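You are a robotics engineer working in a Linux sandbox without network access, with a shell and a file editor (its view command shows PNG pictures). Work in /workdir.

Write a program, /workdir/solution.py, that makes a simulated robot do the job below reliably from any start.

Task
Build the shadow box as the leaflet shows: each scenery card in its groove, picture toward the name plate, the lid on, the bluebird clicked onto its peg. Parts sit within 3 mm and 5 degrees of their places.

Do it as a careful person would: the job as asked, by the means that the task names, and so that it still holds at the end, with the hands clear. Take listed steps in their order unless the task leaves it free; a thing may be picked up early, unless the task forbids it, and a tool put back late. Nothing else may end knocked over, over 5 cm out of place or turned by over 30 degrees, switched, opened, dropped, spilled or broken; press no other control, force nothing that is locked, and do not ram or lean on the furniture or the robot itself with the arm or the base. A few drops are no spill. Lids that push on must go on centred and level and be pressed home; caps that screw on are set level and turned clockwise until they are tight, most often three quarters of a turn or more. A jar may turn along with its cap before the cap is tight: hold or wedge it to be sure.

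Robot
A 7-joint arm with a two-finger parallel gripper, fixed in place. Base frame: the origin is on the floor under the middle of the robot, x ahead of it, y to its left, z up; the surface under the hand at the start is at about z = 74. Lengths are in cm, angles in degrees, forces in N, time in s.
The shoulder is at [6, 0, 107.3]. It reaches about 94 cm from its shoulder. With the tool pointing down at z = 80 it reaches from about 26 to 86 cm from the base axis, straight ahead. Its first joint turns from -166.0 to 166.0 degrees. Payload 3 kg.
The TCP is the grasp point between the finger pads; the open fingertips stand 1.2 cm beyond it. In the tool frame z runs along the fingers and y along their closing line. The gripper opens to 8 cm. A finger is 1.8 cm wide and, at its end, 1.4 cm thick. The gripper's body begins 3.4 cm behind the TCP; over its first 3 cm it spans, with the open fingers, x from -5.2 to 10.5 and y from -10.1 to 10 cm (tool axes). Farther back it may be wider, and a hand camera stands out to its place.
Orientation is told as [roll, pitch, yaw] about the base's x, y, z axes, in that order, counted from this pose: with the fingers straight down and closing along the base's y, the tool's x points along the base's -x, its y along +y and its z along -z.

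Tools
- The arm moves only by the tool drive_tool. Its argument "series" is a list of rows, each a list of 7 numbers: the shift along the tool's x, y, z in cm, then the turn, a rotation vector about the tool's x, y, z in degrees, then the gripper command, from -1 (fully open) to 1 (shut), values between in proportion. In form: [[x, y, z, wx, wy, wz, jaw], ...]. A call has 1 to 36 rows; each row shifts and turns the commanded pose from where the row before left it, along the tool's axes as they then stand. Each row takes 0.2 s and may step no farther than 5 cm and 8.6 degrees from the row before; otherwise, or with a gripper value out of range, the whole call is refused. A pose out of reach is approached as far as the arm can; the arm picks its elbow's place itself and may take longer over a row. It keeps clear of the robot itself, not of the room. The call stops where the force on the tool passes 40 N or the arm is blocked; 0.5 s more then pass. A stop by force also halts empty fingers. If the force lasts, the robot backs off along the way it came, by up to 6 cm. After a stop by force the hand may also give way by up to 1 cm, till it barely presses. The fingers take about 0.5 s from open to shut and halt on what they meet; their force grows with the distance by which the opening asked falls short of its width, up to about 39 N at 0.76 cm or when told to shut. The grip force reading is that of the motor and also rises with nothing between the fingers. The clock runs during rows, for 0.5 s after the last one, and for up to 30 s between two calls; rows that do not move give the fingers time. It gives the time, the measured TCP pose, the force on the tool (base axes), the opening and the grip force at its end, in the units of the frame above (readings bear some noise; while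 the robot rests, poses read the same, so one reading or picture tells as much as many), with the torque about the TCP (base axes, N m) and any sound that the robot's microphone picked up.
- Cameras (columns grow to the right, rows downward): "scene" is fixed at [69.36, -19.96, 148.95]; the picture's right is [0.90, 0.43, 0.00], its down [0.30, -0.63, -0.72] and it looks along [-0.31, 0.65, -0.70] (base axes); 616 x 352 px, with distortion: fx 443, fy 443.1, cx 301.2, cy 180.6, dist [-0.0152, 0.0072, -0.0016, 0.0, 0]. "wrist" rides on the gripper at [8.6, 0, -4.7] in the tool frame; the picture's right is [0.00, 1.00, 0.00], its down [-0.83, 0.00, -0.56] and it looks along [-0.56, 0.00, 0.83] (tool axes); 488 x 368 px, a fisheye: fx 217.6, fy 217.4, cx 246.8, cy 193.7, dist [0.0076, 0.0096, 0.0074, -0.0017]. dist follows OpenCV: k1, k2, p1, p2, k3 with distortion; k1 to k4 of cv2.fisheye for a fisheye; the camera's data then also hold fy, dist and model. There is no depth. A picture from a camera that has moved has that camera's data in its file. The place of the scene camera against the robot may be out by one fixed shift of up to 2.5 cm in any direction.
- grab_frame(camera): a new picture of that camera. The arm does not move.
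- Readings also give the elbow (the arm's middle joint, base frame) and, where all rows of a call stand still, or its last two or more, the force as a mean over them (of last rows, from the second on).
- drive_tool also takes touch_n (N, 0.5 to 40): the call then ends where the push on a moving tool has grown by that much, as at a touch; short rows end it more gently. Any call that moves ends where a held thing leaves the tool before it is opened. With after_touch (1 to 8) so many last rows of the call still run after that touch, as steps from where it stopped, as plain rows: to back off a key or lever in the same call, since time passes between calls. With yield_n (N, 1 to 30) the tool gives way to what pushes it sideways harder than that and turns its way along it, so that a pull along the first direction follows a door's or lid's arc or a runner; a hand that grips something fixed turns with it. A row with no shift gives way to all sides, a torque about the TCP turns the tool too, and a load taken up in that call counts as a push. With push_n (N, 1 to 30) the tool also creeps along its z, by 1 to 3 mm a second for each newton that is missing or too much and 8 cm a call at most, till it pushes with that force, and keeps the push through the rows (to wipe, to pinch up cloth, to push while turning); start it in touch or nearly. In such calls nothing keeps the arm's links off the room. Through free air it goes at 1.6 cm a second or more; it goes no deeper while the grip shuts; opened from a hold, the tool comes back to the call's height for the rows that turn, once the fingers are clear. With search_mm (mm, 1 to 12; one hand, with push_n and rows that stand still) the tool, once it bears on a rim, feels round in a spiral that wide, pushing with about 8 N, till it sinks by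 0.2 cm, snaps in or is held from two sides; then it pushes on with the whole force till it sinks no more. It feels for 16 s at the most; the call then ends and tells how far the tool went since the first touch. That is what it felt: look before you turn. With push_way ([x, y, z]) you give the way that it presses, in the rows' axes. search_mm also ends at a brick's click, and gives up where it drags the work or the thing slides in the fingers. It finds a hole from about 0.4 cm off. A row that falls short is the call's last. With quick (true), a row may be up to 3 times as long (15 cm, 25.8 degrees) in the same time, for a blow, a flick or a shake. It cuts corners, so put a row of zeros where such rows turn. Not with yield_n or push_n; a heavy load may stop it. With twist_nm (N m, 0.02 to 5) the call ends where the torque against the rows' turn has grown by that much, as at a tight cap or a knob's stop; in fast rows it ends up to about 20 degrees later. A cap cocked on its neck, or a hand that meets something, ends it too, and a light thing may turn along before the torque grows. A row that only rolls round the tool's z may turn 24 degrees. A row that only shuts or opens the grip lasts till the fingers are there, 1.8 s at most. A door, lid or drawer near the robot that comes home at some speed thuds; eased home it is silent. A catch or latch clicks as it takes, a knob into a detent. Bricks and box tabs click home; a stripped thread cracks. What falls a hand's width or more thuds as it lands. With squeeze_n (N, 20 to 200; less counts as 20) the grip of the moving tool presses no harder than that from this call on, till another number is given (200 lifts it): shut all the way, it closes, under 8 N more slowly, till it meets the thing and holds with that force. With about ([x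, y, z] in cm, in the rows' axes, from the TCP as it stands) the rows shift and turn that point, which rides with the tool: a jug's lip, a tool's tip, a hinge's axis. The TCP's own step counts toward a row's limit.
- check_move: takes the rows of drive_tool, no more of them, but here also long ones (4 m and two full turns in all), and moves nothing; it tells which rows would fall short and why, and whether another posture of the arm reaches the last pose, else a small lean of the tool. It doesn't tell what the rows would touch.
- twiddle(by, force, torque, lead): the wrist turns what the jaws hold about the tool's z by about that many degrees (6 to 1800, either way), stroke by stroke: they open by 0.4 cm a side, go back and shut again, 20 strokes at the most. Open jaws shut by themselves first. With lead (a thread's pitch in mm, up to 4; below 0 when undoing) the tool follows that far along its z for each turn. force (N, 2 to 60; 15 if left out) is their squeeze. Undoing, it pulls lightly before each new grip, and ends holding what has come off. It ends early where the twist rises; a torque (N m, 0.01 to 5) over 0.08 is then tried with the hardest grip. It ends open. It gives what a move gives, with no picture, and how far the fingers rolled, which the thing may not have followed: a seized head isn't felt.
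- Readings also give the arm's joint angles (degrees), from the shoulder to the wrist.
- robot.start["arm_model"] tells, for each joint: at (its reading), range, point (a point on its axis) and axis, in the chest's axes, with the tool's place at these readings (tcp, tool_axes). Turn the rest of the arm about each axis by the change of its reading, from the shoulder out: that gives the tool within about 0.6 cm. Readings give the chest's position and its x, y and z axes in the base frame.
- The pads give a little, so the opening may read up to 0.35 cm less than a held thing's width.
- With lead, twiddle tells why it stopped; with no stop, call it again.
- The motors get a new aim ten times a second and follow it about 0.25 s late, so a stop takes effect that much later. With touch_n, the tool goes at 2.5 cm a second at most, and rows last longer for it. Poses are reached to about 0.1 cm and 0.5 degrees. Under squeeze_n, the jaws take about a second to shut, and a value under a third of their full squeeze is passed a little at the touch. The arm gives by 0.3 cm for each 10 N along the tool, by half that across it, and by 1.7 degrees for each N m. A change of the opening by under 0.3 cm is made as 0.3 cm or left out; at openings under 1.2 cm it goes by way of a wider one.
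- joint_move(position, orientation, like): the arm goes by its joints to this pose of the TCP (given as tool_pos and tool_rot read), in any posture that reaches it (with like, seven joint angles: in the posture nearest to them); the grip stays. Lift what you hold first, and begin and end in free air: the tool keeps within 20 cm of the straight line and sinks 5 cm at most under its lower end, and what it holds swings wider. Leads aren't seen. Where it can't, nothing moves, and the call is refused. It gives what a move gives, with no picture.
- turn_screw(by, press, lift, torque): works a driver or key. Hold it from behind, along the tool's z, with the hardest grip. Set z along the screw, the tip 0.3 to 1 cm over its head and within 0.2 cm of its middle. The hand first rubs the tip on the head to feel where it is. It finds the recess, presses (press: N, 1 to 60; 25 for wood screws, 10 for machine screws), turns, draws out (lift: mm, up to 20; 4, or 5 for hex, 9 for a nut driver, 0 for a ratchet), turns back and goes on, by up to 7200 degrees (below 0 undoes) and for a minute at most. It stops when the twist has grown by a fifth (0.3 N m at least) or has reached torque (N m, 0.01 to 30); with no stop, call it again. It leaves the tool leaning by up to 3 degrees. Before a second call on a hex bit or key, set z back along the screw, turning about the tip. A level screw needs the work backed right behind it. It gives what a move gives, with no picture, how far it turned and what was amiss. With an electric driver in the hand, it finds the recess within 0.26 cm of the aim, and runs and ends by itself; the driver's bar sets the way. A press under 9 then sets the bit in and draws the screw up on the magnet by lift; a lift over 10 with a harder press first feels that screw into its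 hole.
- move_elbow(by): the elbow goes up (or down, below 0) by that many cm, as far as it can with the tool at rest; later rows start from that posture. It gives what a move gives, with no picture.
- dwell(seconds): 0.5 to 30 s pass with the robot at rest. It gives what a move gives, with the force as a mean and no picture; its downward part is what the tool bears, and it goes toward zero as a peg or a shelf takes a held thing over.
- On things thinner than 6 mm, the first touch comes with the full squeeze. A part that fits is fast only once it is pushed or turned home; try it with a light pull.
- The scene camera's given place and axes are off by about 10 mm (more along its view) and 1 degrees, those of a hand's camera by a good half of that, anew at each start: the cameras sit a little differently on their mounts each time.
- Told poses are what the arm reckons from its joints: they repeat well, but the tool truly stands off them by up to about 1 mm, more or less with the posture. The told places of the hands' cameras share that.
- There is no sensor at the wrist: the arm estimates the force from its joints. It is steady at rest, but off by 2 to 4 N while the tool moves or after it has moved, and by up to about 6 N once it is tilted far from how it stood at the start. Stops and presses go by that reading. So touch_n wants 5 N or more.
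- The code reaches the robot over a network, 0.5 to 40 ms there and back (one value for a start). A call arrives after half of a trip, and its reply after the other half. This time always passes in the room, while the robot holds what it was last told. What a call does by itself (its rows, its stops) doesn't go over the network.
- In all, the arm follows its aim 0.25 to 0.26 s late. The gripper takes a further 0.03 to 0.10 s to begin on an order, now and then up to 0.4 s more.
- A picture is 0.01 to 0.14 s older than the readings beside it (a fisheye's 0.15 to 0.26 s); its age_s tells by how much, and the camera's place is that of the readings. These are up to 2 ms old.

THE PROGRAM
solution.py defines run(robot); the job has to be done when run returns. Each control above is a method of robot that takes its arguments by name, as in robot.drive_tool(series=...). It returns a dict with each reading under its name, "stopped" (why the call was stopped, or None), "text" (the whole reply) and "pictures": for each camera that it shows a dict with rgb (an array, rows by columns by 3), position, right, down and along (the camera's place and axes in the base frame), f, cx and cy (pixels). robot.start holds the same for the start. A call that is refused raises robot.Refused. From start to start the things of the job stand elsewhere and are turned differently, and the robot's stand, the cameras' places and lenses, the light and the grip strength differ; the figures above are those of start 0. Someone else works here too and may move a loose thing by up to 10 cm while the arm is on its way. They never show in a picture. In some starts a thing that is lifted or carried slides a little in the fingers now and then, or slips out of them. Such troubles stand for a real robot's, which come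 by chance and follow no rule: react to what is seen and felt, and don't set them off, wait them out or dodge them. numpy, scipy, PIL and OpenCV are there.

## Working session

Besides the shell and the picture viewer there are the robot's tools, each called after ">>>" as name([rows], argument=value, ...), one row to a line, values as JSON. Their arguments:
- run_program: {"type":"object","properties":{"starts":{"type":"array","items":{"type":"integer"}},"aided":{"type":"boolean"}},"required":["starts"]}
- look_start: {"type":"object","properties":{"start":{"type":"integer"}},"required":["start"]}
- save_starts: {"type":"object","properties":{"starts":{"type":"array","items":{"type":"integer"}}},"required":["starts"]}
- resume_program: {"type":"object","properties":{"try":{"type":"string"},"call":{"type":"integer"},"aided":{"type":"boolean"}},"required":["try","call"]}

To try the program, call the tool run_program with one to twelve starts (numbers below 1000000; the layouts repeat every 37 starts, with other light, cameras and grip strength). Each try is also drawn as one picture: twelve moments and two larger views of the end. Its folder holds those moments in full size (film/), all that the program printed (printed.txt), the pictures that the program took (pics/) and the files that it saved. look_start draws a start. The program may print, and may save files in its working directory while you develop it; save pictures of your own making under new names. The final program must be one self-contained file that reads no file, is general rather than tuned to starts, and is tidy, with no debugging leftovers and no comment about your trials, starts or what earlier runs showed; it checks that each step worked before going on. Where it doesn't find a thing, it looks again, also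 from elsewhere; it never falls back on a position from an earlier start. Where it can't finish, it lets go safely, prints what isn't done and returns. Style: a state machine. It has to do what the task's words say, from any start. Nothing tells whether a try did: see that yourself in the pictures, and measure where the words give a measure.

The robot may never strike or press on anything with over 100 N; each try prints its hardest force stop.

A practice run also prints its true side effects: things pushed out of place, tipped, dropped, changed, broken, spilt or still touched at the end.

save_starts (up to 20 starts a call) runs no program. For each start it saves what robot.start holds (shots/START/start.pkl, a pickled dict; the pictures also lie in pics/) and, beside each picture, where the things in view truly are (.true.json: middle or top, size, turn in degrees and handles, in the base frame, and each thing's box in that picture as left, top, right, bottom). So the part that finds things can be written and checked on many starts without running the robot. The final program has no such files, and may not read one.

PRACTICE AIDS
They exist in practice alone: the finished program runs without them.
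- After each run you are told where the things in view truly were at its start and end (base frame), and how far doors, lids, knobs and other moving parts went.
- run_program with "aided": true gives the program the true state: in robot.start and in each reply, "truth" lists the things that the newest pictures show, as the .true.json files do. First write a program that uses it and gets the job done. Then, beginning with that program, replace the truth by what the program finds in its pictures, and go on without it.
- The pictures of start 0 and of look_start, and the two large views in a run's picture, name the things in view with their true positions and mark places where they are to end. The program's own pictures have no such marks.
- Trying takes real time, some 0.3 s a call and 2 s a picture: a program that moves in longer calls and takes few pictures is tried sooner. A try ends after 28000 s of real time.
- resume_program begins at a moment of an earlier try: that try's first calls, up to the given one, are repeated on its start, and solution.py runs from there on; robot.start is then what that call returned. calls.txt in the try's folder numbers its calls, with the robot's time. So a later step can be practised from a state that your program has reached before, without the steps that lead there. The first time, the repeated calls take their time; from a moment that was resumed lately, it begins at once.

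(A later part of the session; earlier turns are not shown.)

```bash
cd /workdir; cat src/80_job.py
```

```text
# ---------------------------------------------------------------- the job

PARTS = (*CARDS, "lid", "bird")


class Job:
    """A state machine: each state is a method that returns the next one. A setback leads to recover."""

    TRIES, STEPS = 8, 100  # for each part

    def __init__(self, robot):
        self.robot = robot
        self.arm = Arm(robot)
        self.bench = Bench(robot, self.arm)
        self.surveyed = False
        self.setbacks, self.steps = Counter(), Counter()
        self.boxed_in = set()  # loose cards that wait until the other cards are out of the way
        self.source = None  # where the tool took its load, and the opening it came in with

    def run(self):
        state = self.survey
        while state:
            task = self.part if self.surveyed else "survey"
            self.steps[task] += 1
            if self.steps[task] == self.STEPS:
                state = self.give_up
            try:
                state = state()
            except (Setback, self.robot.Refused, ValueError) as trouble:
                print(f"{task}: {trouble}")
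                self.setbacks[task] += 1
                fallback = self.recover if self.setbacks[task] < self.TRIES else self.give_up
                state = {self.give_up: self.put_down, self.put_down: None, self.withdraw: None}.get(state, fallback)
        missing = [part for part in PARTS if part not in self.bench.placed]
        print("Not done: " + ", ".join(missing) if missing else "The shadow box is built.")

    @property
    def part(self):
        """The part whose turn it is."""
        left = [part for part in PARTS if part not in self.bench.placed]
        return next(iter([part for part in left if part in CARDS and part not in self.boxed_in] or left), None)

    def next_step(self):
        bench = self.bench
        if self.part in CARDS and bench.load:
            return self.slot_card if by_faces(bench.held) else self.lay_card
        if self.part in CARDS:
            return self.pick_card if self.part in bench.waiting else self.find_card
        if self.part == "lid":
            return self.seat_lid if bench.load else self.pick_lid
        if self.part == "bird":
            return self.peg_bird if bench.load else self.find_bird
        return self.withdraw

    # ---- handling

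    def shut_on(self, solids, place, opening, widths, firmly=True):
        """Shuts the fingers, gently at first, and checks that they meet the width of the thing."""
        arm, bench = self.arm, self.bench
        arm.grip(0, gently=True)
        if firmly and widths[0] < arm.width < widths[1]:
            arm.grip(0)
        if not widths[0] < arm.width < widths[1]:
            arm.grip(opening)
            raise Setback("the fingers did not get hold")
        bench.load, bench.held = solids, inverse(arm.tool) @ place
        self.source = arm.tool, opening

    def take(self, solids, place, tool, opening, widths):
        """Comes down to the tool pose with the fingers at this opening, and shuts them."""
        self.arm.jaw = 1 - opening / 4
        self.arm.move(shift(z=3) @ tool, step=1.5)
        if self.arm.feel(self.arm.slid(tool)):
            raise Setback("the fingers met something")
        self.shut_on(solids, place, opening, widths)

    def let_go(self, opening):
        self.arm.grip(opening)
        if self.arm.width < opening - 0.5:
            self.arm.grip(0, gently=True)
            raise Setback("the fingers do not open")
        self.bench.load = []

    def refit_load(self, shape, view, leeway, least):
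        """Brings up to date how the load sits in the fingers, in which it may have slid down."""
        view.screens = view.screens[:1]
        seen = best_of(fit(shape, shift(z=-slide) @ self.arm.tool @ self.bench.held, [view], leeway, (10, 7, 5, 3, 2, 2))
                       for slide in (0, 0.6, 1.2))
        if seen.score > least:
            self.bench.held = inverse(self.arm.tool) @ seen.pose
        return seen.score > least

    def clear_for(self, grip, *but):
        """Whether the hand can come to this grip along its fingers, and from above."""
        bench, back = self.bench, grip.tool @ shift(z=-4)
        return (self.arm.reaches(grip.tool, back, shift(z=12) @ grip.tool)
                and gap(PALM + WRIST, grip.tool, GROUND, bench.board) > 0.5
                and all(bench.hand_room(grip.opening, grip.tool @ shift(z=-z), *but) > 0.2 + z / 20 for z in (0, 2))
                and bench.room(finger_solids(0.2), grip.tool, *but) > 0.2
                and all(bench.hand_room(grip.opening, shift(z=z) @ back) > 0.3 for z in (0, 4)))

    def first_in_reach(self, grips):
        return next((grip for grip in islice(grips, 14) if self.bench.can_go(grip.tool)), None)

    # ---- finding things, at the start and after a setback

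    def survey(self):
        bench = self.bench
        bench.mount, bench.frame, bench.lid, bench.bird, bench.waiting = np.eye(4), None, None, None, {}
        bench.board = search_board([View(picture) for picture in self.robot.start["pictures"].values()])
        if self.setbacks["survey"] > 1:
            bench.board = search_board(bench.sweep())
        views = bench.overview(self.fresh_spin("survey"))
        bench.find_board(views)
        bench.balance(views)
        bench.search_frame(views)
        bench.calibrate()
        for view in views:
            view.mount = bench.mount
        bench.track_board(views)
        bench.sort_cards(CARDS, [shift(x, y) for x, y in STANDS])
        self.surveyed = True
        bench.search_lid(views, [0])
        bench.spot_bird(views)
        return self.next_step

    def fresh_spin(self, step):
        """Each new try looks from another side."""
        return (0, -45, -135, 45, -90)[self.setbacks[step] % 5]

    def recover(self):
        """Gets the hand clear, and finds the board, the frame, the lid and the bird anew."""
        arm, bench = self.arm, self.bench
        if bench.load and arm.width < SHUT:
            bench.load = []
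            if self.part in CARDS:
                card = arm.tool @ bench.held
                below = flat(*apply(card, CARD_MIDDLE)[:2], bench.board[2, 3], yaw_of(card))
                bench.fallen[self.part] = below @ turn(x=90) @ pose(-CARD_MIDDLE)
        arm.move(arm.tool @ shift(z=-2 * (not bench.load)), step=0.7)
        arm.rise(4)
        if not self.surveyed:
            return self.survey
        bench.go(shift(z=1) @ arm.tool)
        if not bench.load:
            arm.jaw = -1.0
        views = bench.overview(self.fresh_spin(self.part))
        bench.track_board(views)
        if "lid" in bench.placed:
            bench.search_lid(views, [LID_SEAT])
            bench.frame = bench.frame_under_lid()
        else:
            bench.search_frame(views)
            if not (bench.load and self.part == "lid"):
                bench.search_lid(views, [0, LID_SEAT] if self.part == "lid" else [0])
        if self.part and not (bench.load and self.part == "bird"):
            bench.spot_bird(views)
        return self.next_step

    def give_up(self):
        """Puts back what is in the hand."""
        if self.bench.load:
            tool, opening = self.source
            self.bench.go(shift(z=3) @ tool)
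            self.arm.feel(tool, step=0.3)
            self.let_go(opening)
        return self.withdraw

    def put_down(self):
        """Lets go of the load right here, on whatever is under it."""
        arm = self.arm
        if arm.width > SHUT:
            arm.feel(shift(z=TABLE_LEVEL + 2 - arm.tool[2, 3]) @ arm.tool)
        self.let_go(min(arm.width + 2, 8))
        return self.withdraw

    def withdraw(self):
        self.arm.rise(6)
        self.bench.go(shift(z=1) @ self.arm.tool)
        return None

    # ---- the cards

    def choose_stand_grip(self, card):
        """The plainest grip that is in reach: how the fingers tip the card, and the tool's pose on it."""
        arm, bench, colour = self.arm, self.bench, self.part
        near, groove = np.sign(apply(inverse(card), arm.shoulder)), bench.groove(colour)
        spins = sorted((0, 180), key=lambda spin: max(abs(arm.roll(T @ plain_grip(spin))) for T in (card, groove)))
        for (tip, offset, lean), spin in product(STAND_GRIPS, spins):
            tipped, grip = turn(x=-near[1] * tip), plain_grip(spin)
            if lean:
                grip = CARD_TOP @ shift(x=near[0] * offset, z=-0.3) @ turn(y=near[0] * lean) @ turn(z=spin) @ FLIP
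            tool = card @ tipped @ grip
            if (arm.reaches(tool, shift(z=14.5) @ tool) and bench.hand_room(2.4, tool, colour) > 0.55
                    and bench.can_go(tool, shift(z=14.5) @ tool, groove @ plain_grip(spin))):
                return tipped, grip
        raise Setback("the card is out of reach")

    def pick_card(self):
        arm, bench, colour = self.arm, self.bench, self.part
        card = bench.board @ bench.waiting[colour]
        tipped, grip = self.choose_stand_grip(card)
        near = np.sign(apply(inverse(card), arm.shoulder)[1])
        arm.jaw = -1.0
        views = [bench.look_from(card @ shift(y=near * 6.5, z=8) @ grip)]
        arm.move(card @ shift(y=near * 2.5, z=7) @ grip)
        views.append(bench.look())
        screens = bench.obstacles(colour, "stands")
        seen = fit(CARD_SHAPES[colour], card, views, (1, 0.1, 0.05, 3, 0.05, 1), (6, 4, 3, 2, 2), screens)
        if seen.score < 0.55:
            bench.fallen[colour] = bench.board @ bench.waiting.pop(colour)
            raise Setback("the card is not in its stand")
        names = [colour, *(name for name in bench.waiting if name != colour)]
        costs = face_costs(seen.pose, names, views, screens)
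        if costs[1, 0] < costs[0, 0] - 0.2:
            bench.waiting[colour] = bench.waiting[colour] @ turn(z=180)
            raise Setback("the card faces the other way")
        if costs[0, 0] > costs[0].min() + 0.1:
            bench.sort_cards(list(bench.waiting), list(bench.waiting.values()))
            raise Setback("another card is in this stand")
        card = upright(seen.pose) @ tipped
        self.take([card_solid(colour)], card, card @ grip, 2.4, CARD_FACES)
        bench.held = centred(bench.held)
        del bench.waiting[colour]
        arm.move(card @ shift(z=2.2) @ inverse(card) @ arm.tool, step=0.5)
        return self.slot_card

    def regrip_card(self):
        """Stands the card on the mat, loose between the fingers, and takes it anew by the plain grip."""
        arm, bench, colour = self.arm, self.bench, self.part
        plain = plain_grip(spin_of(bench.held))
        ends = arm.tool[:3, 3], bench.frame[:3, 3]

        def bother(spot):
            return sum(norm(spot[:3, 3] - end) for end in ends) / 10 + abs(arm.roll(spot @ plain)) / 60

        def suits(spot):
            tools = spot @ inverse(bench.held), spot @ plain
            return (np.all(np.abs(apply(inverse(bench.board) @ spot, corners_of(bench.load))[:, :2])
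                           < (BOARD_LENGTH / 2 - 1, BOARD_WIDTH / 2 - 1))
                    and all(arm.stretch(T) < 66 and abs(arm.roll(T)) < 135 for T in tools)
                    and bench.room(bench.load, spot) > 2.5 and all(bench.hand_room(NARROW, T) > 1.5 for T in tools)
                    and bench.can_go(tools[0]))

        spots = sorted((spot @ turn(z=yaw) for spot in bench.mat_spots(4) for yaw in range(0, 360, 30)), key=bother)
        spot = next(filter(suits, spots), None)
        if spot is None:
            raise Setback("there is no room to stand the card")
        bench.go(shift(z=3) @ spot @ inverse(bench.held))
        touched = arm.feel(shift(z=-4.5) @ arm.tool, step=0.3)
        spot = upright(arm.tool @ bench.held)
        if not touched or spot[2, 3] - bench.board[2, 3] > 2.4:
            raise Setback("the card does not stand on the mat")
        spot[2, 3] = bench.board[2, 3]
        source = self.source
        self.let_go(NARROW)
        bench.fallen[colour] = spot
        arm.move(spot @ plain, step=1)
        self.shut_on([card_solid(colour)], spot, NARROW, CARD_FACES)
        bench.held, self.source = centred(bench.held), source
        del bench.fallen[colour]
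        return self.slot_card

    def slot_card(self):
        arm, bench, colour = self.arm, self.bench, self.part
        depth = FRAME_HEIGHT - FRAME_FLOOR

        def tool_for(height):
            return shift(z=height) @ bench.groove(colour) @ inverse(bench.held)

        def height():
            return (arm.tool @ bench.held)[2, 3] - bench.groove(colour)[2, 3]

        if not is_plain(bench.held):
            return self.regrip_card
        view = bench.look_from(tool_for(depth + 3) @ shift(x=-4))
        bench.track_frame(view)
        view.screens = []
        seen = fit_held_card(view, arm.tool @ bench.held, colour)
        if seen.score > 0.5:
            bench.held = inverse(arm.tool) @ seen.pose
        if not is_plain(bench.held):
            return self.regrip_card
        arm.move(tool_for(depth + 1.8), step=2)
        bench.track_frame(bench.look())
        if arm.feel(*(arm.slid(tool_for(depth + z), bench.held[:3, 3]) for z in (1.5, -1.2)), force=10, step=0.25):
            arm.seek(3)
            if height() > depth - 1.0:
                raise Setback("the card does not go in")
        middle = apply(bench.held, CARD_MIDDLE)
        if arm.feel(arm.slid(tool_for(0.1), middle), force=10) and height() > 2.4:
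            arm.rise(depth + 1 - height())
            return self.regrip_card
        self.let_go(NARROW)
        bench.fallen[colour] = bench.groove(colour)
        arm.rise(8)
        return self.check_card

    def check_card(self):
        """Looks from the name plate's side for the card's picture, down in its groove."""
        arm, bench, colour = self.arm, self.bench, self.part
        above, groove = arm.tool, bench.groove(colour)
        screens = [(FRAME.solids + bench.slotted(), bench.frame)]
        for forward in (6, 4, 8):
            arm.move(pose(-forward * bench.frame[:3, 1]) @ above)
            view = bench.look()
            seen = fit(CARD_SHAPES[colour], groove, [view], (0.1, 0.05, 0.5, 0.3, 0.3, 0.3), (4, 3, 2), screens)
            front, back = face_costs(groove, [colour], [view])[:, 0]
            if seen.score > 0.5 and abs(difference(groove, seen.pose)[2]) < 0.4 and front < back:
                return self.card_done()
        raise Setback("the card is not in its groove")

    def card_done(self):
        del self.bench.fallen[self.part]
        self.bench.placed.append(self.part)
        return self.next_step

    # ---- a card that has got loose

    def find_card(self):
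        bench, colour = self.bench, self.part
        self.arm.jaw = -1.0
        bench.search_card(colour, self.fresh_spin(colour))
        card = bench.fallen[colour]
        miss = difference(bench.groove(colour), card)
        if norm(miss[:3]) < 0.4 and norm(miss[3:]) < 4:
            return self.card_done()
        for x, y in STANDS:
            miss = difference(bench.board @ shift(x, y), card)
            if abs(miss[0]) < 3 and norm(miss[1:3]) < 0.5 and lean_of(card) < 5:
                bench.waiting[colour] = inverse(bench.board) @ upright(bench.fallen.pop(colour))
                return self.pick_card
        return self.lift_card

    def free_face_grips(self, card):
        """The grips by the faces that have room, and that lead on to the groove."""
        arm, bench, colour = self.arm, self.bench, self.part
        return (grip for grip in face_grips(colour, card)
                if arm.reaches(bench.groove(colour) @ plain_grip(spin_of(grip.held)))
                and gap(PALM + WRIST, np.eye(4), [card_solid(colour)], grip.held) > 0.3
                and gap(finger_solids(grip.opening), grip.tool, GROUND, bench.board) > 0.15
                and self.clear_for(grip, colour) and bench.hand_room(0.2, swung(card, grip), colour) > 0.2)

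    def lift_card(self):
        """Takes the loose card by its faces, if there is room for that."""
        arm, bench, colour = self.arm, self.bench, self.part
        card = bench.fallen[colour]
        grip = self.first_in_reach(self.free_face_grips(card))
        if grip is None:
            return self.pinch_card
        arm.jaw = 1 - grip.opening / 4
        bench.go(grip.tool @ shift(z=-4))
        if arm.feel(grip.tool @ shift(z=-2), grip.tool):
            raise Setback("the fingers met something")
        arm.grip(0, gently=True)
        if arm.width > grip.width + 0.3:
            arm.grip(grip.opening)
            raise Setback("there is more than the card between the fingers")
        arm.move(swung(card, grip), step=0.5)
        self.shut_on([card_solid(colour)], arm.tool @ grip.held, grip.opening, CARD_FACES)
        self.source = grip.tool, grip.opening
        del bench.fallen[colour]
        arm.rise(3)
        return self.slot_card

    def pinch_card(self):
        """Lifts the lying card by one of its borders."""
        arm, bench, colour = self.arm, self.bench, self.part
        card = bench.fallen[colour]
        free = (grip for grip in border_pinches(colour, card, bench.board)
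                if gap(PALM + WRIST, grip.tool, [card_solid(colour)], card) > 0.3 and self.clear_for(grip, colour))
        grip = self.first_in_reach(free)
        if grip is None:
            if colour in self.boxed_in or not bench.waiting:
                raise Setback("there is no way to take the card")
            self.boxed_in.add(colour)
            return self.next_step
        arm.jaw = 1 - grip.opening / 4
        bench.go(grip.tool @ shift(z=-4))
        arm.move(grip.tool @ shift(z=-1.8), step=1)
        arm.feel(arm.slid(grip.tool @ shift(z=-1)), arm.slid(shift(z=-0.4) @ grip.tool), force=6, step=0.15)
        if arm.tool[2, 3] > grip.tool[2, 3] + 0.4:
            raise Setback("the fingers met something")
        self.shut_on([card_solid(colour)], card, grip.opening, (grip.width - 0.35, grip.width + 0.3), firmly=False)
        del bench.fallen[colour]
        arm.rise(4)
        return self.lay_card

    def lay_card(self):
        """Lays the pinched card on top of the frame, where the fingers can get at its faces."""
        arm, bench, colour = self.arm, self.bench, self.part
        opening, choices = self.source[1], []

        def tool_over(perch):
            tool = perch @ inverse(bench.held)
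            return next((shift(z=z) @ tool for z in np.arange(0.2, 1.5, 0.1)
                         if bench.hand_room(opening, shift(z=z) @ tool) > 0.1), None)

        for index, perch in enumerate(perches(bench.frame, arm.tool @ bench.held)):
            tool = tool_over(perch)
            grip = tool is not None and arm.reaches(tool, shift(z=6) @ tool) and next(self.free_face_grips(perch), None)
            if grip:
                choices.append((grip.cost + tool[2, 3] + abs(arm.roll(tool)) / 200, index, tool, perch))
        for _, _, tool, perch in sorted(choices):
            if bench.can_go(tool) and self.first_in_reach(self.free_face_grips(perch)):
                break
        else:
            raise Setback("there is no way to lay the card on the frame")
        frame = bench.frame
        bench.track_frame(bench.look_from(shift(z=5) @ tool))
        tool, perch = (bench.frame @ inverse(frame) @ T for T in (tool, perch))
        arm.move(shift(z=1.5) @ tool, step=1)
        arm.feel(arm.slid(tool), step=0.25)
        self.let_go(opening)
        bench.fallen[colour] = perch
        arm.move(arm.tool @ shift(z=-3), step=0.7)
        return self.find_card

    # ---- the lid

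    def lid_seat(self):
        """Of the two ways round that the held lid can go on, the one that suits the arm."""
        seats = [self.bench.frame @ shift(z=LID_SEAT) @ turn(z=flip) for flip in (0, 180)]
        return min(seats, key=lambda seat: abs(self.arm.roll(seat @ inverse(self.bench.held))))

    def choose_lid_grip(self):
        """A grip on the lid's block, across or along it, and the width that goes with it."""
        arm, bench = self.arm, self.bench
        choices = []
        for spin, lean in product((90, 270, 0, 180), (0, 14, -14, 26, -26)):
            grip = shift(z=abs(lean) / 70) @ LID_GRIP @ turn(z=spin) @ FLIP @ turn(y=lean)
            width, tool = 2.2 if spin % 180 else 4.8, bench.lid @ grip
            seats = [bench.frame @ shift(z=LID_SEAT + 8) @ turn(z=flip) @ grip for flip in (0, 180)]
            if arm.reaches(tool, shift(z=14.5) @ tool) and any(map(arm.reaches, seats)):
                room = min(bench.hand_room(width + 2.4, shift(z=z) @ tool, "lid") for z in (0, 5))
                if room > 0.5:
                    merit = min(room, 2.5) - abs(arm.roll(tool)) / 200 - width / 5 - abs(lean) / 10
                    choices.append((merit, grip, width))
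        if not choices:
            raise Setback("the lid is out of reach")
        return max(choices, key=lambda choice: choice[0])[1:]

    def pick_lid(self):
        arm, bench = self.arm, self.bench
        grip, width = self.choose_lid_grip()
        arm.jaw = -1.0
        bench.track_lid(bench.look_from(shift(z=13) @ bench.lid @ grip))
        arm.move(shift(z=5) @ bench.lid @ grip, step=2)
        bench.track_lid(bench.look())
        self.take(LID.solids, bench.lid, bench.lid @ grip, width + 2.4, (width - 0.4, width + 0.3))
        bench.lid = None
        arm.rise(3)
        return self.seat_lid

    def seat_lid(self):
        arm, bench = self.arm, self.bench

        def tool_for(height):
            return shift(z=height) @ self.lid_seat() @ inverse(bench.held)

        def height():
            return (arm.tool @ bench.held)[2, 3] - self.lid_seat()[2, 3]

        def refit(view):
            if not self.refit_load(LID, view, (0.5, 0.5, 0.5, 5, 5, 5), 0.5):
                raise Setback("the lid does not sit in the fingers as it did")

        refit(bench.look_from(tool_for(8)))
        bench.track_frame(bench.look())
        arm.move(tool_for(2.5), step=2)
        refit(bench.look())
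        arm.feel(*(arm.slid(tool_for(z), bench.held[:3, 3]) for z in (1.6, -1.0)), step=0.25)
        if height() > 0.4:
            refit(bench.look())
        if height() > 0.4:
            arm.seek(4)
        if height() > 0.4:
            raise Setback("the lid does not go on")
        arm.press(20)
        self.let_go(arm.width + 2)
        bench.lid = self.lid_seat()
        arm.rise(9)
        bench.track_lid(bench.look())
        miss = difference(self.lid_seat(), bench.lid)
        if abs(miss[2]) > 0.35 or norm(miss[3:5]) > 1.5:
            raise Setback("the lid is not level on the frame")
        bench.frame = bench.frame_under_lid()
        bench.placed.append("lid")
        return self.next_step

    # ---- the bird

    def bird_seat(self):
        return flat(*apply(self.bench.lid, (0, 0, LID_BLOCK)), yaw_of(self.bench.frame_under_lid()))

    def find_bird(self):
        self.arm.jaw = -1.0
        self.bench.search_bird()
        return self.pick_bird if lean_of(self.bench.bird) < 20 else self.pinch_bird

    def free_pinches(self, grips):
        """Of these grips on the bird, the ones that have room; the best first."""
        arm, choices = self.arm, []
        for grip in grips:
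            if arm.reaches(grip.tool, shift(z=15) @ grip.tool):
                room = min(self.bench.hand_room(grip.opening, shift(z=z) @ grip.tool, "bird") for z in (0, 5, 10))
                strain = abs(arm.roll(grip.tool)) / 150 + max(arm.stretch(grip.tool) - 64, 0) / 4
                choices += [grip._replace(cost=grip.cost - min(room, 3) / 2 + strain)] * bool(room > 0.7)
        return sorted(choices, key=lambda grip: grip.cost)

    def pinch_bird(self):
        arm, bench = self.arm, self.bench
        grip = self.first_in_reach(self.free_pinches(bird_pinches(bench.bird, bench.board)))
        if grip is None:
            raise Setback("the bird is out of reach")
        view = bench.look_from(shift(z=5) @ grip.tool)
        seen = fit(BIRD, bench.bird, [view], (0.3, 0.3, 0.1, 3, 3, 3), (6, 4, 3, 2, 2), bench.obstacles("bird"))
        if seen.score < 0.5:
            raise Setback("the bird is not where it was")
        self.take(BIRD.solids, bench.bird, grip.tool, grip.opening, grip.width)
        bench.bird = None
        arm.rise(4)
        return self.set_down_bird

    def set_down_bird(self):
        """Stands the bird on a free part of the mat, or, where this grip cannot, lays it there."""
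        arm, bench = self.arm, self.bench
        self.refit_load(BIRD, bench.look(), (0.3, 0.3, 0.3, 8, 8, 8), 0.5)
        rest = standing(bench.held, 22)
        next_grips = [Grip(0, BIRD_GRIP @ turn(z=spin) @ FLIP, None, 4, None) for spin in (0, 180)]
        if rest is None:
            bird = arm.tool @ bench.held
            rest = resting(turn(z=-yaw_of(bird)) @ pose(axes=bird[:3, :3]), bench.held)
            lying = shift(z=1.2) @ turn(x=np.copysign(BIRD_LYING, rest[2, 1]))
            next_grips = [g for g in bird_pinches(lying, np.eye(4)) if standing(g.held, 14) is not None]
        grip = rest @ inverse(bench.held)

        def bother(spot):
            crosswise = abs(np.cross(spot[:3, 0], unit(spot[:3, 3] - arm.shoulder))[2])
            return (5 * crosswise + abs(arm.roll(spot @ grip)) / 150 + abs(arm.stretch(spot @ grip) - 55) / 10
                    - min(norm(spot[:2, 3] - bench.frame[:2, 3]), 30) / 4)

        def suits(spot):
            return (arm.reaches(spot @ grip) and bench.room(BIRD_BULK, spot) > 5
                    and bench.hand_room(7.5, spot @ grip) > 1.5
                    and self.free_pinches(g._replace(tool=spot @ g.tool) for g in next_grips)
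                    and bench.can_go(spot @ grip))

        spots = sorted((spot @ turn(z=yaw) for spot in bench.mat_spots(8) for yaw in range(0, 360, 15)), key=bother)
        spot = next(filter(suits, spots), None)
        if spot is None:
            raise Setback("there is no room to set the bird down")
        bench.go(shift(z=3) @ spot @ grip)
        arm.feel(arm.slid(spot @ grip), step=0.3)
        if arm.tool[2, 3] - (spot @ grip)[2, 3] > 1.6:
            raise Setback("something is in the way on the mat")
        self.let_go(7.5)
        bench.expect_bird(arm.tool @ bench.held)
        arm.rise(5)
        return self.find_bird

    def pick_bird(self):
        """Takes the standing bird from above by its flat sides."""
        arm, bench = self.arm, self.bench
        bird = upright(bench.bird)
        grips = [BIRD_GRIP @ turn(z=spin) @ FLIP for spin in (0, 180)]
        grip = min(grips, key=lambda g: max(100, *(abs(arm.roll(T @ g)) for T in (bird, bench.frame))))
        if bench.hand_room(4, bird @ grip, "bird") < 0.5:
            raise Setback("there is no room to take the bird")
        view = bench.look_from(shift(z=5) @ bird @ grip)
        seen = fit(BIRD, bird, [view], (0.5, 0.5, 0.05, 0.1, 0.1, 5), (6, 4, 3, 2, 2))
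        if seen.score < 0.5:
            raise Setback("the bird is not where it was")
        bird = upright(seen.pose)
        self.take(BIRD.solids, bird, bird @ grip, 4, (1.0, 1.7))
        bench.held, bench.bird = centred(bench.held), None
        if norm(difference(self.bird_seat(), bird)[:3]) < 0.5:
            return self.press_bird
        arm.rise(3)
        return self.peg_bird

    def peg_bird(self):
        arm, bench = self.arm, self.bench

        def tool_for(height):
            return shift(z=height) @ self.bird_seat() @ inverse(bench.held)

        def correct(view):
            bench.track_lid(view)
            self.refit_load(BIRD, view, (0.02, 0.02, 0.3, 0.3, 2, 0.3), 0.45)

        def on_peg():
            return arm.heard("snap", "click") or difference(self.bird_seat(), arm.tool @ bench.held)[2] < 0.65

        if not by_faces(bench.held) or lean_of(bench.held @ FLIP) > 15:
            return self.set_down_bird
        correct(bench.look_from(tool_for(7)))
        arm.move(tool_for(2.6), step=2)
        correct(bench.look())
        arm.sounds.clear()
        arm.feel(*(arm.slid(tool_for(z), bench.held[:3, 3]) for z in (1.6, -0.6)), step=0.2)
        if not on_peg():
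            arm.seek(4)
        if not on_peg():
            raise Setback("the socket does not find the peg")
        return self.press_bird

    def press_bird(self):
        arm, bench = self.arm, self.bench
        askew = difference(self.bird_seat(), arm.tool @ bench.held)[5]
        if abs(askew) > 2:
            arm.move(arm.tool @ turn(z=askew))
        for force in (16, 24, 32):
            if not arm.heard("snap", "click"):
                arm.press(force)
        arm.press(8)
        self.let_go(4)
        bench.expect_bird(self.bird_seat())
        arm.rise(8)
        return self.check_bird

    def check_bird(self):
        arm, bench = self.arm, self.bench
        spin = arm.spin_and_tilt(arm.tool)[0]
        views = [bench.look_from(arm.gaze(apply(bench.bird, (0, 0, 2)), 18, spin, sideways)) for sideways in (20, -20)]
        bench.track_lid(views[-1])
        seen = fit(BIRD, self.bird_seat(), views, (0.3, 0.3, 0.3, 3, 3, 5), (6, 4, 3, 2, 2))
        miss = difference(self.bird_seat(), seen.pose)
        if seen.score < 0.5 or norm(miss[:3]) > 0.3 or norm(miss[3:]) > 5 or not arm.heard("snap", "click"):
            raise Setback("the bird is not clicked onto its peg")
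        bench.placed.append("bird")
        return self.next_step


def run(robot):
    Job(robot).run()
```

```bash
cd /workdir; cat src/70_bench.py src/75_grips.py
```

```text
# ---------------------------------------------------------------- finding the things


def colours_at(views, points, screens=()):
    """The colours of those of the points that the views show."""
    seen = [view.sample(view.pixels(points[view.shows(points, screens)])) for view in views]
    return np.vstack([np.zeros((0, 3)), *seen])


def bird_paint(rgb):
    """Masks of what looks like the bird's blue and like its orange."""
    red, blue, _ = np.moveaxis(tint(rgb), -1, 0)
    return (blue - red > 0.55) & (blue > 0.2), (red > 0.45) & (blue < -0.3) & (rgb[..., 0] > 110)


def face_costs(card, names, views, screens=()):
    """How unlike each of the named cards this one looks: as it is taken to stand, and turned round."""
    costs = np.zeros((2, len(names)))
    for face, side in enumerate((-1, 1)):
        band = apply(card, grid(np.arange(-5.5, 5.6, 0.5), side * 0.12, (9.0, 9.25, 9.5)))
        ways = [apply(inverse(card), view.eye) - (0, 0, CARD_HEIGHT) for view in views]
        facing = [view for view, way in zip(views, ways) if side * way[1] > 0.25 * norm(way)]
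        colours = colours_at(facing, band, screens)
        if len(colours) > 10:
            seen = np.median(colours, axis=0)
            costs[face] += [unlikeness(seen, CARD_COLOURS[colour]) for colour in names]
            costs[1 - face] += unlikeness(seen, CARD_BACK)
    return costs


def plate_forward(frame, views):
    """Of the frame's two possible ways round, the one with the name plate where wood and brass show."""
    def plate_likeness(place):
        points = apply(place, grid(np.arange(-5.5, 5.6, 0.5), (-9.9, -9.5, -9.1), 1.25))
        colours = colours_at(views, points, [(FRAME_BULK[:1], place)])
        likeness = unlikeness(colours, MAT) - np.minimum(unlikeness(colours, BRASS), unlikeness(colours, WALNUT))
        return np.sum(likeness) / (len(colours) + 10)

    return max((frame, frame @ turn(z=180)), key=plate_likeness)


def turned_like(place, before):
    """Of a pose and its half turn, the one nearer to how the thing stood before."""
    return max((place, place @ turn(z=180)), key=lambda T: T[:3, 0] @ before[:3, 0])


class Bench:
    """What is known of the things on the table, and the ways of looking for them."""

    def __init__(self, robot, arm):
        self.robot, self.arm = robot, arm
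        self.gains, self.mount = np.ones(3), np.eye(4)
        self.board = self.frame = self.lid = self.bird = None
        self.waiting = {}  # colour: pose on the board, of the cards that are in their stands
        self.fallen = {}  # colour: last known pose, of the cards that are loose
        self.leads = []  # where to look for the bird, the likeliest place first
        self.placed = []  # the parts that are built in
        self.load, self.held = [], np.eye(4)  # the solids in the hand, and their pose in the tool's axes

    # ---- getting about

    def cards(self):
        """The poses of the cards that are neither in the frame nor in the hand."""
        return {**{colour: self.board @ place for colour, place in self.waiting.items()}, **self.fallen}

    def obstacles(self, *but):
        things = {colour: ([card_solid(colour)], place) for colour, place in self.cards().items()}
        things.update(stands=(STAND_BULK, self.board), frame=(FRAME_SHELL + self.slotted(), self.frame),
                      lid=(LID_BULK, self.lid), bird=(BIRD_BULK, self.bird))
        return [thing for name, thing in things.items() if name not in but and thing[1] is not None]

    def slotted(self):
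        """The cards that are in the frame, in its axes."""
        return [card_solid(colour, y, FRAME_FLOOR) for colour, y in zip(CARDS, GROOVES) if colour in self.placed]

    def room(self, solids, place, *but):
        """The least gap between these solids and the known things."""
        return min(gap(solids, place, *thing) for thing in [*self.obstacles(*but), (KEEP_OUT, self.board)])

    def hand_room(self, width, tool, *but):
        """The same for the hand at this opening, with the end of the forearm."""
        knuckles = self.arm.knuckles(tool)
        clear = min(distance_to(solids, apply(inverse(place), knuckles))
                    for solids, place in [*self.obstacles(), (KEEP_OUT + GROUND, self.board)])
        return min(self.room(whole_hand(width), tool, *but), clear - self.arm.KNUCKLE_RADIUS)

    def route(self, start, target):
        tops = [apply(place, corners_of(solids))[:, 2].max() for solids, place in self.obstacles()]
        hull = np.vstack([corners_of(whole_hand(8)), (0, 0, 3), *(apply(self.held, s.corners) for s in self.load)])
        return self.arm.route(start, target, max(self.board[2, 3] + FRAME_HEIGHT, *tops) + 2.5, hull)

    def go(self, target):
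        """Takes the hand and its load to the target, over everything."""
        route = self.route(self.arm.tool, target)
        if self.trespasses(route):
            raise Setback("the way leads too far from the board")
        self.arm.follow(route)

    def trespasses(self, route):
        return any(gap(whole_hand(8), T, KEEP_OUT, self.board) < -1 for T in route[len(route) // 3:])

    def can_go(self, *targets):
        starts = [self.arm.tool, *targets]
        route = [T for start, target in zip(starts, targets) for T in self.route(start, target)]
        return not self.trespasses(route) and self.arm.manages(route)

    def mat_spots(self, margin):
        """Places on the mat that are this far inside its edges."""
        x, y = BOARD_LENGTH / 2 - margin, BOARD_WIDTH / 2 - margin
        return [self.board @ pose(point) for point in grid(np.linspace(-x, x, 19), np.linspace(-y, y, 5), 0)]

    # ---- pictures

    def look(self):
        view = View(self.robot.grab_frame(camera="wrist")["pictures"]["wrist"], self.gains)
        self.arm.steady(view.told)
        view.mount, tool = self.mount, self.arm.tool
        view.screens = [(finger_solids(self.arm.width, 0.3) + palm_solids(0.3), tool), (self.load, tool @ self.held)]
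        return view

    def look_from(self, target):
        self.go(target)
        return self.look()

    def overview(self, spin):
        spots = list(apply(self.board, BOARD_THIRDS))
        if norm(spots[0] - self.arm.tool[:3, 3]) > norm(spots[2] - self.arm.tool[:3, 3]):
            spots.reverse()
        return [self.look_from(self.arm.gaze(spot, 38, spin)) for spot in spots]

    def sweep(self):
        """Pictures of the table to either side of the hand, and one from the fixed camera."""
        views = [View(self.robot.grab_frame(camera="scene")["pictures"]["scene"], self.gains)]
        first = pose(self.robot.start["tool_pos"]) @ shift(z=6)
        for sideways in (-30, 30):
            views.append(self.look_from(first @ pose(axes=self.arm.axes_at(first[:3, 3], 0, (sideways, -20, 0)))))
        return views

    def balance(self, views):
        """Sets the colour gains so that the mat looks as it should."""
        colours = colours_at(views, apply(self.board, grid(np.arange(-40, 41), np.arange(-14, 15), 0)))
        blue = tint(colours) @ (-1, 1, 0)
        gains = MAT / np.median(colours[blue > np.median(blue)], axis=0)
        self.gains = self.gains * gains
        for view in views:
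            view.rgb *= np.float32(gains)

    # ---- the board and the cards

    def find_board(self, views):
        rough = search_board(views)
        best = best_of(fit(BOARD, rough @ turn(z=flip), views, (2, 2, 0.01, 0.01, 0.01, 3), (10, 7, 5, 3, 2))
                       for flip in (0, 180))
        best = fit(BOARD, best.pose, views, (2, 2, 0.05, 0.05, 0.05, 3), (14, 10, 7, 5, 3, 2), (), MOUNT_LEEWAY)
        if best.score < 0.3:
            raise Setback("the board is not in sight")
        self.board, self.mount = upright(best.pose), views[0].mount

    def track_board(self, views):
        def fitted(start):
            return fit(BOARD, start, views, (2, 2, 0.1, 0.1, 0.1, 3), (14, 10, 7, 5, 3, 2, 2), self.obstacles("stands"))

        seen = fitted(self.board)
        if seen.score < 0.6:
            seen = best_of([seen, fitted(seen.pose), fitted(turned_like(search_board(views), self.board))])
        self.board = upright(seen.pose)

    def sort_cards(self, colours, stands):
        """Tells which of these cards is in which of these stands."""
        cards = [self.board @ stand for stand in stands]
        middle = np.mean([card[:3, 3] for card in cards], axis=0) + (0, 0, CARD_HEIGHT)
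        views = [self.look_from(self.arm.gaze(middle, 30, 0, 0, 25))]
        screens = [([card_solid(CARDS[0])], card) for card in cards]
        costs = [face_costs(card, colours, views, screens).min(0) for card in cards]
        self.waiting = {colours[k]: stands[row] for row, k in zip(*linear_sum_assignment(costs))}

    def views_of(self, point, distance, spin):
        """Pictures of the point from above and from either side, each from as near as there is room."""
        views = []
        for sideways, outward in ((0, 0), (25, 10), (-25, 10)):
            tools = (self.arm.gaze(point, distance + more, spin, sideways, outward) for more in (0, 5, 10))
            tool = next((T for T in tools if self.hand_room(8, T) > 2 and self.can_go(T)), None)
            views += [] if tool is None else [self.look_from(tool)]
        return views

    def could_rest(self, colour, card):
        """Whether the card would not float there, nor run through the table or another card, nor be that other."""
        body = [card_solid(colour)]
        ground = gap(body, card, GROUND, self.board)
        others = [place for name, place in self.cards().items() if name != colour]
        others += [self.groove(name) for name in CARDS if name in self.placed]
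        return (ground > -0.4 and all(gap(body, card, body, other) > -1.0 for other in others)
                and all(norm(apply(card, CARD_MIDDLE) - apply(other, CARD_MIDDLE)) > 0.6 for other in others)
                and min(ground, *(gap(body, card, *thing) for thing in self.obstacles(colour))) < 0.5)

    def sight_card(self, colour, views, spots):
        """The best fit of the loose card near these spots, be it in a stand, in a groove or anyhow."""
        before, screens = self.fallen[colour], self.obstacles(*self.fallen, "stands", "lid", "bird")
        slots = [self.board @ shift(x, y) for x, y in STANDS] + [self.groove(name) for name in CARDS]
        starts = [before, *(slot for slot in slots if norm((slot[:3, 3] - spots[0])[:2]) < 8)]
        starts += [start for spot in spots for start in search_card(colour, views, self.board, spot, screens)]
        seen = [fit_loose_card(colour, start, before, views, screens) for start in starts]
        return max((s for s in seen if self.could_rest(colour, s.pose)),
                   key=lambda s: s.score * min(s.count, 250), default=Sighting(before, 0.0, 0))

    def search_card(self, colour, spin):
        """Looks for a loose card round where it was last, and then all over the board."""
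        def close_sighting(card):
            middle = apply(card, CARD_MIDDLE)
            views = self.views_of(middle, 27, spin)
            return self.sight_card(colour, views, [middle]) if len(views) > 1 else Sighting(card, 0.0, 0)

        before = self.fallen[colour]
        seen = close_sighting(before)
        if seen.score < 0.5:
            seen = close_sighting(self.sight_card(colour, self.overview(spin), apply(self.board, BOARD_THIRDS)).pose)
        elif norm(apply(before, CARD_MIDDLE) - apply(seen.pose, CARD_MIDDLE)) > 8:
            seen = close_sighting(seen.pose)
        if seen.score < 0.5:
            raise Setback("the card is not in sight")
        above = gap([card_solid(colour)], seen.pose, GROUND, self.board)
        self.fallen[colour] = shift(z=-above * (abs(above) < 0.25)) @ seen.pose

    # ---- the frame

    def groove(self, colour):
        return self.frame @ shift(0, GROOVES[CARDS.index(colour)], FRAME_FLOOR)

    def fit_frame(self, start, views, leeway=(1, 1, 0.5, 0.5, 0.5, 4)):
        """The grooves repeat, so fits that start a groove further on compete with the plain one."""
        FRAME.cover = ROUGH_FRAME.cover = self.slotted()
        screens = self.obstacles("frame", "stands", "lid", "bird")
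        plain, *others = (fit(ROUGH_FRAME, start @ shift(y=y), views, leeway, (6, 4, 2), screens) for y in (0, -2.4, 2.4))
        best = best_of([plain._replace(score=plain.score + 0.04), *others])
        return fit(FRAME, best.pose, views, leeway, (3, 2, 2), screens)

    def search_frame(self, views):
        starts = search_outline(FRAME, FRAME_HEIGHT, views, self.board @ shift(x=18), 26, 20, 6)
        best = best_of(self.fit_frame(start, views) for start in starts)
        if best.score < 0.35:
            raise Setback("the frame is not in sight")
        self.frame = upright(plate_forward(best.pose, views) if self.frame is None else turned_like(best.pose, self.frame))

    def calibrate(self):
        """Looks at the frame from several sides to learn how the camera sits on the hand."""
        views = []
        for angles in ((0, 0, 0), (45, 20, 0), (45, -20, 0), (-45, 0, 20), (-135, -20, 0), (-135, 20, 0)):
            views.append(self.look_from(self.arm.gaze(apply(self.frame, (0, 0, 7)), 24, *angles)))
            single = self.fit_frame(self.frame, views[-1:])
            if single.score < 0.5 or norm(difference(self.frame, single.pose)[:3]) > 2.5:
                raise Setback("the frame is not where it was")
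            joint = fit(FRAME, self.frame if len(views) > 1 else single.pose, views, (1, 1, 0.5, 0.3, 0.3, 3),
                        (10, 6, 4, 2, 2), self.obstacles("frame", "stands", "lid", "bird"), MOUNT_LEEWAY)
            self.frame, self.mount = joint.pose, views[0].mount
        if joint.score < 0.65:
            raise Setback("the views of the frame do not agree")
        self.frame = upright(plate_forward(self.frame, views))

    def track_frame(self, view):
        """Brings the frame's pose up to date from a close view."""
        seen = self.fit_frame(self.frame, [view], (1, 1, 0.1, 0.03, 0.03, 4))
        if seen.score < 0.55 or norm(difference(self.frame, seen.pose)[:3]) > 1.0:
            raise Setback("the frame is not where it was")
        self.frame = upright(seen.pose)

    # ---- the lid

    def search_lid(self, views, heights):
        """Looks for the lid at these heights above the board."""
        screens = self.obstacles("lid", "bird", "stands", "frame")
        best = best_of(fit(LID, start, views, (1, 1, 0.5, 3, 3, 4), (6, 4, 3, 2), screens + self.screens_at(height))
                       for height in heights
                       for start in search_outline(LID, LID_TOP, views, self.board @ shift(z=height), 55, 22, 4,
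                                                   screens + self.screens_at(height)))
        if best.score < 0.45:
            raise Setback("the lid is not in sight")
        self.lid = best.pose

    def screens_at(self, height):
        return [(FRAME_BULK, self.frame)] if height < FRAME_HEIGHT / 2 else []

    def track_lid(self, view):
        screens = self.screens_at(self.lid[2, 3] - self.board[2, 3])
        if "bird" in self.placed:
            screens = [(BIRD_BULK, self.bird)]
        seen = fit(LID, self.lid, [view], (1, 1, 0.5, 3, 3, 4), (8, 5, 3, 2, 2), screens)
        if seen.score < 0.55:
            raise Setback("the lid is not where it was")
        self.lid = seen.pose

    def frame_under_lid(self):
        return turned_like(upright(self.lid) @ shift(z=-LID_SEAT), self.frame)

    # ---- the bird

    def bird_spots(self, views, plan, count):
        """Places on the plan where blue and orange paint lie side by side, the likeliest first."""
        total, weight = 0, 1e-6
        for view in views:
            rgb, seen = plan.picture(view, self.obstacles("bird", "stands", "lid"))
            seen = cv2.erode(np.uint8(seen), np.ones((7, 7))).astype(bool)
            blue, orange = (cv2.GaussianBlur(np.float32(seen & mask), None, 5) for mask in bird_paint(rgb))
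            trust = seen / np.sum((plan.points - view.eye) ** 2, -1)
            total, weight = total + trust * blue * np.sqrt(orange + 0.002), weight + trust
        return [spot[:3, 3] for spot in peaks((total / weight)[None], plan, np.zeros(1), count, 6.0)]

    def spot_bird(self, views):
        self.leads = self.bird_spots(views, Plan(self.board @ shift(x=20, z=1), 34, 22, 0.25), 3)
        self.bird = pose(self.leads[0] - UP)
        if "lid" in self.placed:
            self.leads.insert(1, apply(self.lid, (0, 0, LID_BLOCK + 2)))
            self.leads += self.bird_spots(views, Plan(self.lid @ shift(z=LID_TOP + 0.5), 10, 11, 0.25), 1)

    def expect_bird(self, place):
        self.bird, self.leads = place, [apply(place, (0, 0, 2))]

    def fit_bird(self, spot, views):
        """The pose of the bird near this spot, lying on either side or standing."""
        screens = self.obstacles("bird", "stands")
        normal, moment = np.zeros((3, 3)), np.zeros(3)
        for view in views:
            pixels = grid(np.arange(view.rgb.shape[1]), np.arange(view.rgb.shape[0]), 0)[:, :2]
            points = view.on_level(pixels[np.logical_or(*bird_paint(view.rgb)).ravel()], spot[2] + 0.7)
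            points = points[np.linalg.norm(points - spot, axis=1) < 5]
            points = points[view.shows(points, screens)]
            if len(points) < 100:
                return Sighting(pose(spot), 0.0, 0)
            ray = unit(points.mean(0) - view.eye)
            across = np.eye(3) - np.outer(ray, ray)
            normal, moment = normal + across, moment + across @ view.eye
        middle = np.linalg.solve(normal + 0.01 * np.eye(3), moment + 0.01 * spot)
        starts = [flat(*middle, yaw) @ turn(x=tilt) @ shift(z=-2.4)
                  for yaw in range(0, 360, 20) for tilt in (BIRD_LYING, -BIRD_LYING, 0)]
        leeway = (0.5, 0.5, 0.5, 12, 12, 12)
        rough = sorted((fit(ROUGH_BIRD, start, views, leeway, (8, 5, 3), screens) for start in starts),
                       key=lambda s: -s.score)
        return best_of(fit(BIRD, s.pose, views, leeway, (5, 3, 2, 2), screens) for s in rough[:4])

    def look_at_bird(self, spot):
        """Two close views from as far apart as the things round it allow."""
        tools = [self.arm.gaze(spot, 22, spin, sideways, outward)
                 for spin in (0, -45, -90, 45, -135) for sideways in (-15, 0, 15) for outward in (0, 15)]
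        ring, back = spot + grid((-2.5, 2.5), (-2.5, 2.5), 0), inverse(self.frame)
        tools = [T for T in tools if self.arm.reaches(T) and self.hand_room(8, T, "bird") > 2
                 and not hidden(FRAME_BULK[:1], apply(back @ T, CAMERA_PLACE), apply(back, ring)).any()]
        if not tools:
            return Sighting(pose(spot), 0.0, 0)
        pair = max(((a, b) for a in tools for b in tools), key=lambda pair: (
            min(norm(apply(pair[0], CAMERA_PLACE) - apply(pair[1], CAMERA_PLACE)), 14)
            - abs(self.arm.roll(pair[0]) - self.arm.roll(pair[1])) / 45
            - abs(self.arm.roll(pair[0]) - self.arm.roll(self.arm.tool)) / 90))
        return self.fit_bird(spot, [self.look_from(T) for T in pair])

    def search_bird(self):
        for spot in self.leads:
            seen = self.look_at_bird(spot)
            if seen.score > 0.55:
                self.bird = seen.pose
                return
        raise Setback("the bird is not in sight")


# ---------------------------------------------------------------- grips

LID_GRIP = shift(z=2.65)
BIRD_GRIP = shift(z=2.5)
CARD_TOP = shift(z=CARD_HEIGHT)
CARD_FACES = (0.06, 0.4)  # the widths that the fingers may read on a card
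SHUT = 0.03  # under this width the fingers hold nothing
NARROW = 1.25  # an opening at which the fingers fit between two other cards

# On a card in its stand, ever further from the plain grip: tip in the stand, way off centre, lean of the hand.
STAND_GRIPS = ((0, 0, 0), (0, 4, 12), (0, 4.5, 20), (0, 5.2, 32), (1.2, 5.4, 33), (2.2, 5.6, 34))

Grip = namedtuple("Grip", "cost tool held opening width")


def plain_grip(spin):
    """Straight down on the middle of a card's upper edge."""
    return CARD_TOP @ shift(z=-0.7) @ turn(z=spin) @ FLIP


def spin_of(held):
    return 180 * (held[0, 0] > 0)


def centred(held):
    """A flat thing's pose in the tool's axes once the pads have centred it and turned it parallel to themselves."""
    x, z = (held[:3, k] * (1, 0, 1) for k in (0, 2))
    return pose(held[:3, 3] * (1, 0, 1), Rotation.from_matrix(np.c_[x, np.cross(z, x), z]).as_matrix())


def is_plain(held):
    """Whether a card hangs straight from the middle of its upper edge."""
    x, _, z = apply(inverse(held), (0, 0, 0))
    return lean_of(held @ FLIP) < 3 and abs(x) < 1.0 and z < CARD_HEIGHT + 0.6


def by_faces(held):
    return abs(held[1, 1]) > 0.7


def lowest(solids, place):
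    return apply(place, corners_of(solids))[:, 2].min()


def ground_under(points, board):
    """The level of the mat if any of the points is over it or nearly so, and else that of the table."""
    over = np.all(np.abs(apply(inverse(board), points)[:, :2]) < (BOARD_LENGTH / 2 + 0.4, BOARD_WIDTH / 2 + 0.4), axis=1)
    return board[2, 3] - BOARD_THICKNESS * (not over.any())


def face_grips(colour, card):
    """Ways to take a loose card by its faces at the upper edge, the best first.

    The fingers may come at a skew from the side that looks up; the card then swings in between them.
    """
    side, grips = 1 if card[2, 1] > 0 else -1, []
    for skew, lean, offset, spin in product((0, 15, 25, 35, 45), (0, 15, -15, 30, -30, 45, -45), (0, 3, -3, 5.4, -5.4),
                                            (0, 180)):
        cover = 1.8 if skew == 0 or colour == "blue" else 1.1
        swing = turn(x=-side * skew)
        tool = (card @ CARD_TOP @ shift(x=offset, z=-cover / 2) @ swing @ turn(y=lean)
                @ shift(z=1.2 - cover / 2 * np.cos(np.radians(skew))) @ turn(z=spin) @ FLIP)
        held = centred(inverse(tool) @ card @ CARD_TOP @ swing @ inverse(CARD_TOP))
        tilt = lean_of(tool @ FLIP)
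        if tilt < 76 and lean * offset >= 0:
            cost = skew / 15 + abs(lean) / 15 + abs(offset) / 3 + max(tilt - 45, 0) / 20
            width = cover * np.sin(np.radians(skew)) + CARD_THICKNESS / np.cos(np.radians(skew))
            grips += [Grip(cost + (opening == NARROW) / 2, tool, held, opening, width)
                      for opening in ((2.4,) if skew else (2.4, NARROW))]
    return sorted(grips, key=lambda grip: grip.cost)


def swung(card, grip):
    """The tool's pose once the card has swung in between the fingers, about its lower edge."""
    return shift(z=0.5) @ pose(card[:3, 3], (grip.tool @ grip.held)[:3, :3]) @ inverse(grip.held)


def border_pinches(colour, card, board):
    """Ways to pinch a border of a lying card, one finger outside it and one in the window; the best first."""
    sites = [((x, 0, z), 0, CARD_STILE) for x in (-6, 6) for z in (2.6, 3.8, 5, 6.2, 7.4)]
    sites += [((x, 0, z), 2, CARD_RAIL) for x in (-4, -2, 0, 1.2, 4) for z in (0.65, 9.35)]
    normal, solids, grips = card[:3, 1] * np.sign(card[2, 1]), pierced_card(colour), []
    for (site, axis, width), lean, level in product(sites, (0, 20, -20, 35, -35, 45, -45), (True, False)):
        slope = np.degrees(np.arcsin(min(abs(card[2, axis]), 1)))
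        if slope > 22 if level else not 12 < slope < 60:
            continue
        closing = unit(card[:3, axis] * (1, 1, not level))
        down = rotation(lean * closing) @ unit(closing * closing[2] - UP)
        along = np.cross(closing, down)
        slant = np.degrees(np.arcsin(along @ normal))
        tip = 1.2 * down - 0.9 * along * np.clip(slant / 10, -1, 1)
        tool = pose(apply(card, site) - tip - 0.7 * normal, np.c_[along, closing, down])
        opening = width + 0.7
        tips = apply(tool, grid((-0.9, 0.9), (-opening / 2 - 1.4, opening / 2 + 1.4), 1.2))
        raised = max(ground_under(tips, board) - tips[:, 2].min(), 0)
        tool = shift(z=raised) @ tool
        if abs(slant) < 50 and raised < 0.75 and gap(finger_solids(opening), tool, solids, card) > 0.15:
            cost = abs(slant) / 15 + abs(lean) / 40 + norm(site - CARD_MIDDLE) / 3 + 2 * raised
            grips += [Grip(cost, T, inverse(T) @ card, opening, width) for T in (tool, tool @ turn(z=180))]
    return sorted(grips, key=lambda grip: grip.cost)


def perches(frame, card):
    """Where a card could lie across the frame's walls, with the same face up as now."""
    face = turn(z=180 * (card[2, 1] < 0))
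    return [frame @ turn(z=end) @ shift(y=y, z=FRAME_HEIGHT + CARD_THICKNESS / 2) @ turn(x=90) @ face @ pose(-CARD_MIDDLE)
            for y in (-5.1, -2.5, 0, 2.5) for end in (0, 180)]


def resting(bird, held):
    """The held bird's pose, raised or lowered until it or a finger is just over level zero."""
    fingers = lowest(finger_solids(7.5), bird @ inverse(held))
    return shift(z=-min(lowest(BIRD.solids, bird) - 0.1, fingers - 0.2)) @ bird


def standing(held, most):
    """The most upright rest that the hand can give the bird, from which it rocks onto its base; or None."""
    for tilt in sorted(range(-most, most + 1, 2), key=abs):
        bird = resting(turn(x=tilt), held)
        tool = bird @ inverse(held)
        if lowest(PALM + WRIST, tool) > 0.6 and lean_of(tool @ FLIP) < 60:
            return bird
    return None


def bird_pinches(bird, board):
    """Ways to take the lying bird.

    A hand that leans toward the head and pinches beak and tail can stand it up; any other can only move it.
    """
    along = unit(bird[:3, 0] * (1, 1, 0))
    head = np.cross(along, UP) * np.sign(np.cross(along, UP) @ bird[:3, 2])
    for middle, closing, toward, opening, widths in (((0, 0, BIRD_TIPS), along, head, 7.5, (4.0, 5.2)),
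                                                     ((-0.3, 0, 1.5), head, along, 6.6, (2.4, 4.1))):
        middle = apply(bird, middle)
        for lean, side in product((-30, -15, 0, 15, 22, 28, 36, 44), (1, -1)):
            down = -np.cos(np.radians(lean)) * UP - np.sin(np.radians(lean)) * toward
            axes = np.c_[np.cross(side * closing, down), side * closing, down]
            for height in np.arange(0.5, 1.6, 0.1):
                tool = pose(middle + height * UP, axes)
                if gap(finger_solids(opening) + finger_solids(widths[0]), tool, GROUND, board) > 0.17:
                    break
            overlap = BIRD_THICKNESS / 2 - height + np.abs(axes[2, ::2]) @ (0.9, 1.2)
            if overlap > 0.5 and lowest(PALM + WRIST, tool) > board[2, 3] + 0.6:
                held = inverse(tool) @ bird
                rest = standing(held, 18)
                cost = (abs(lean) / 30 if rest is None else lean_of(rest) / 20 - 6) - 2 * min(overlap, 1.1)
                yield Grip(cost, tool, held, opening, widths)
```

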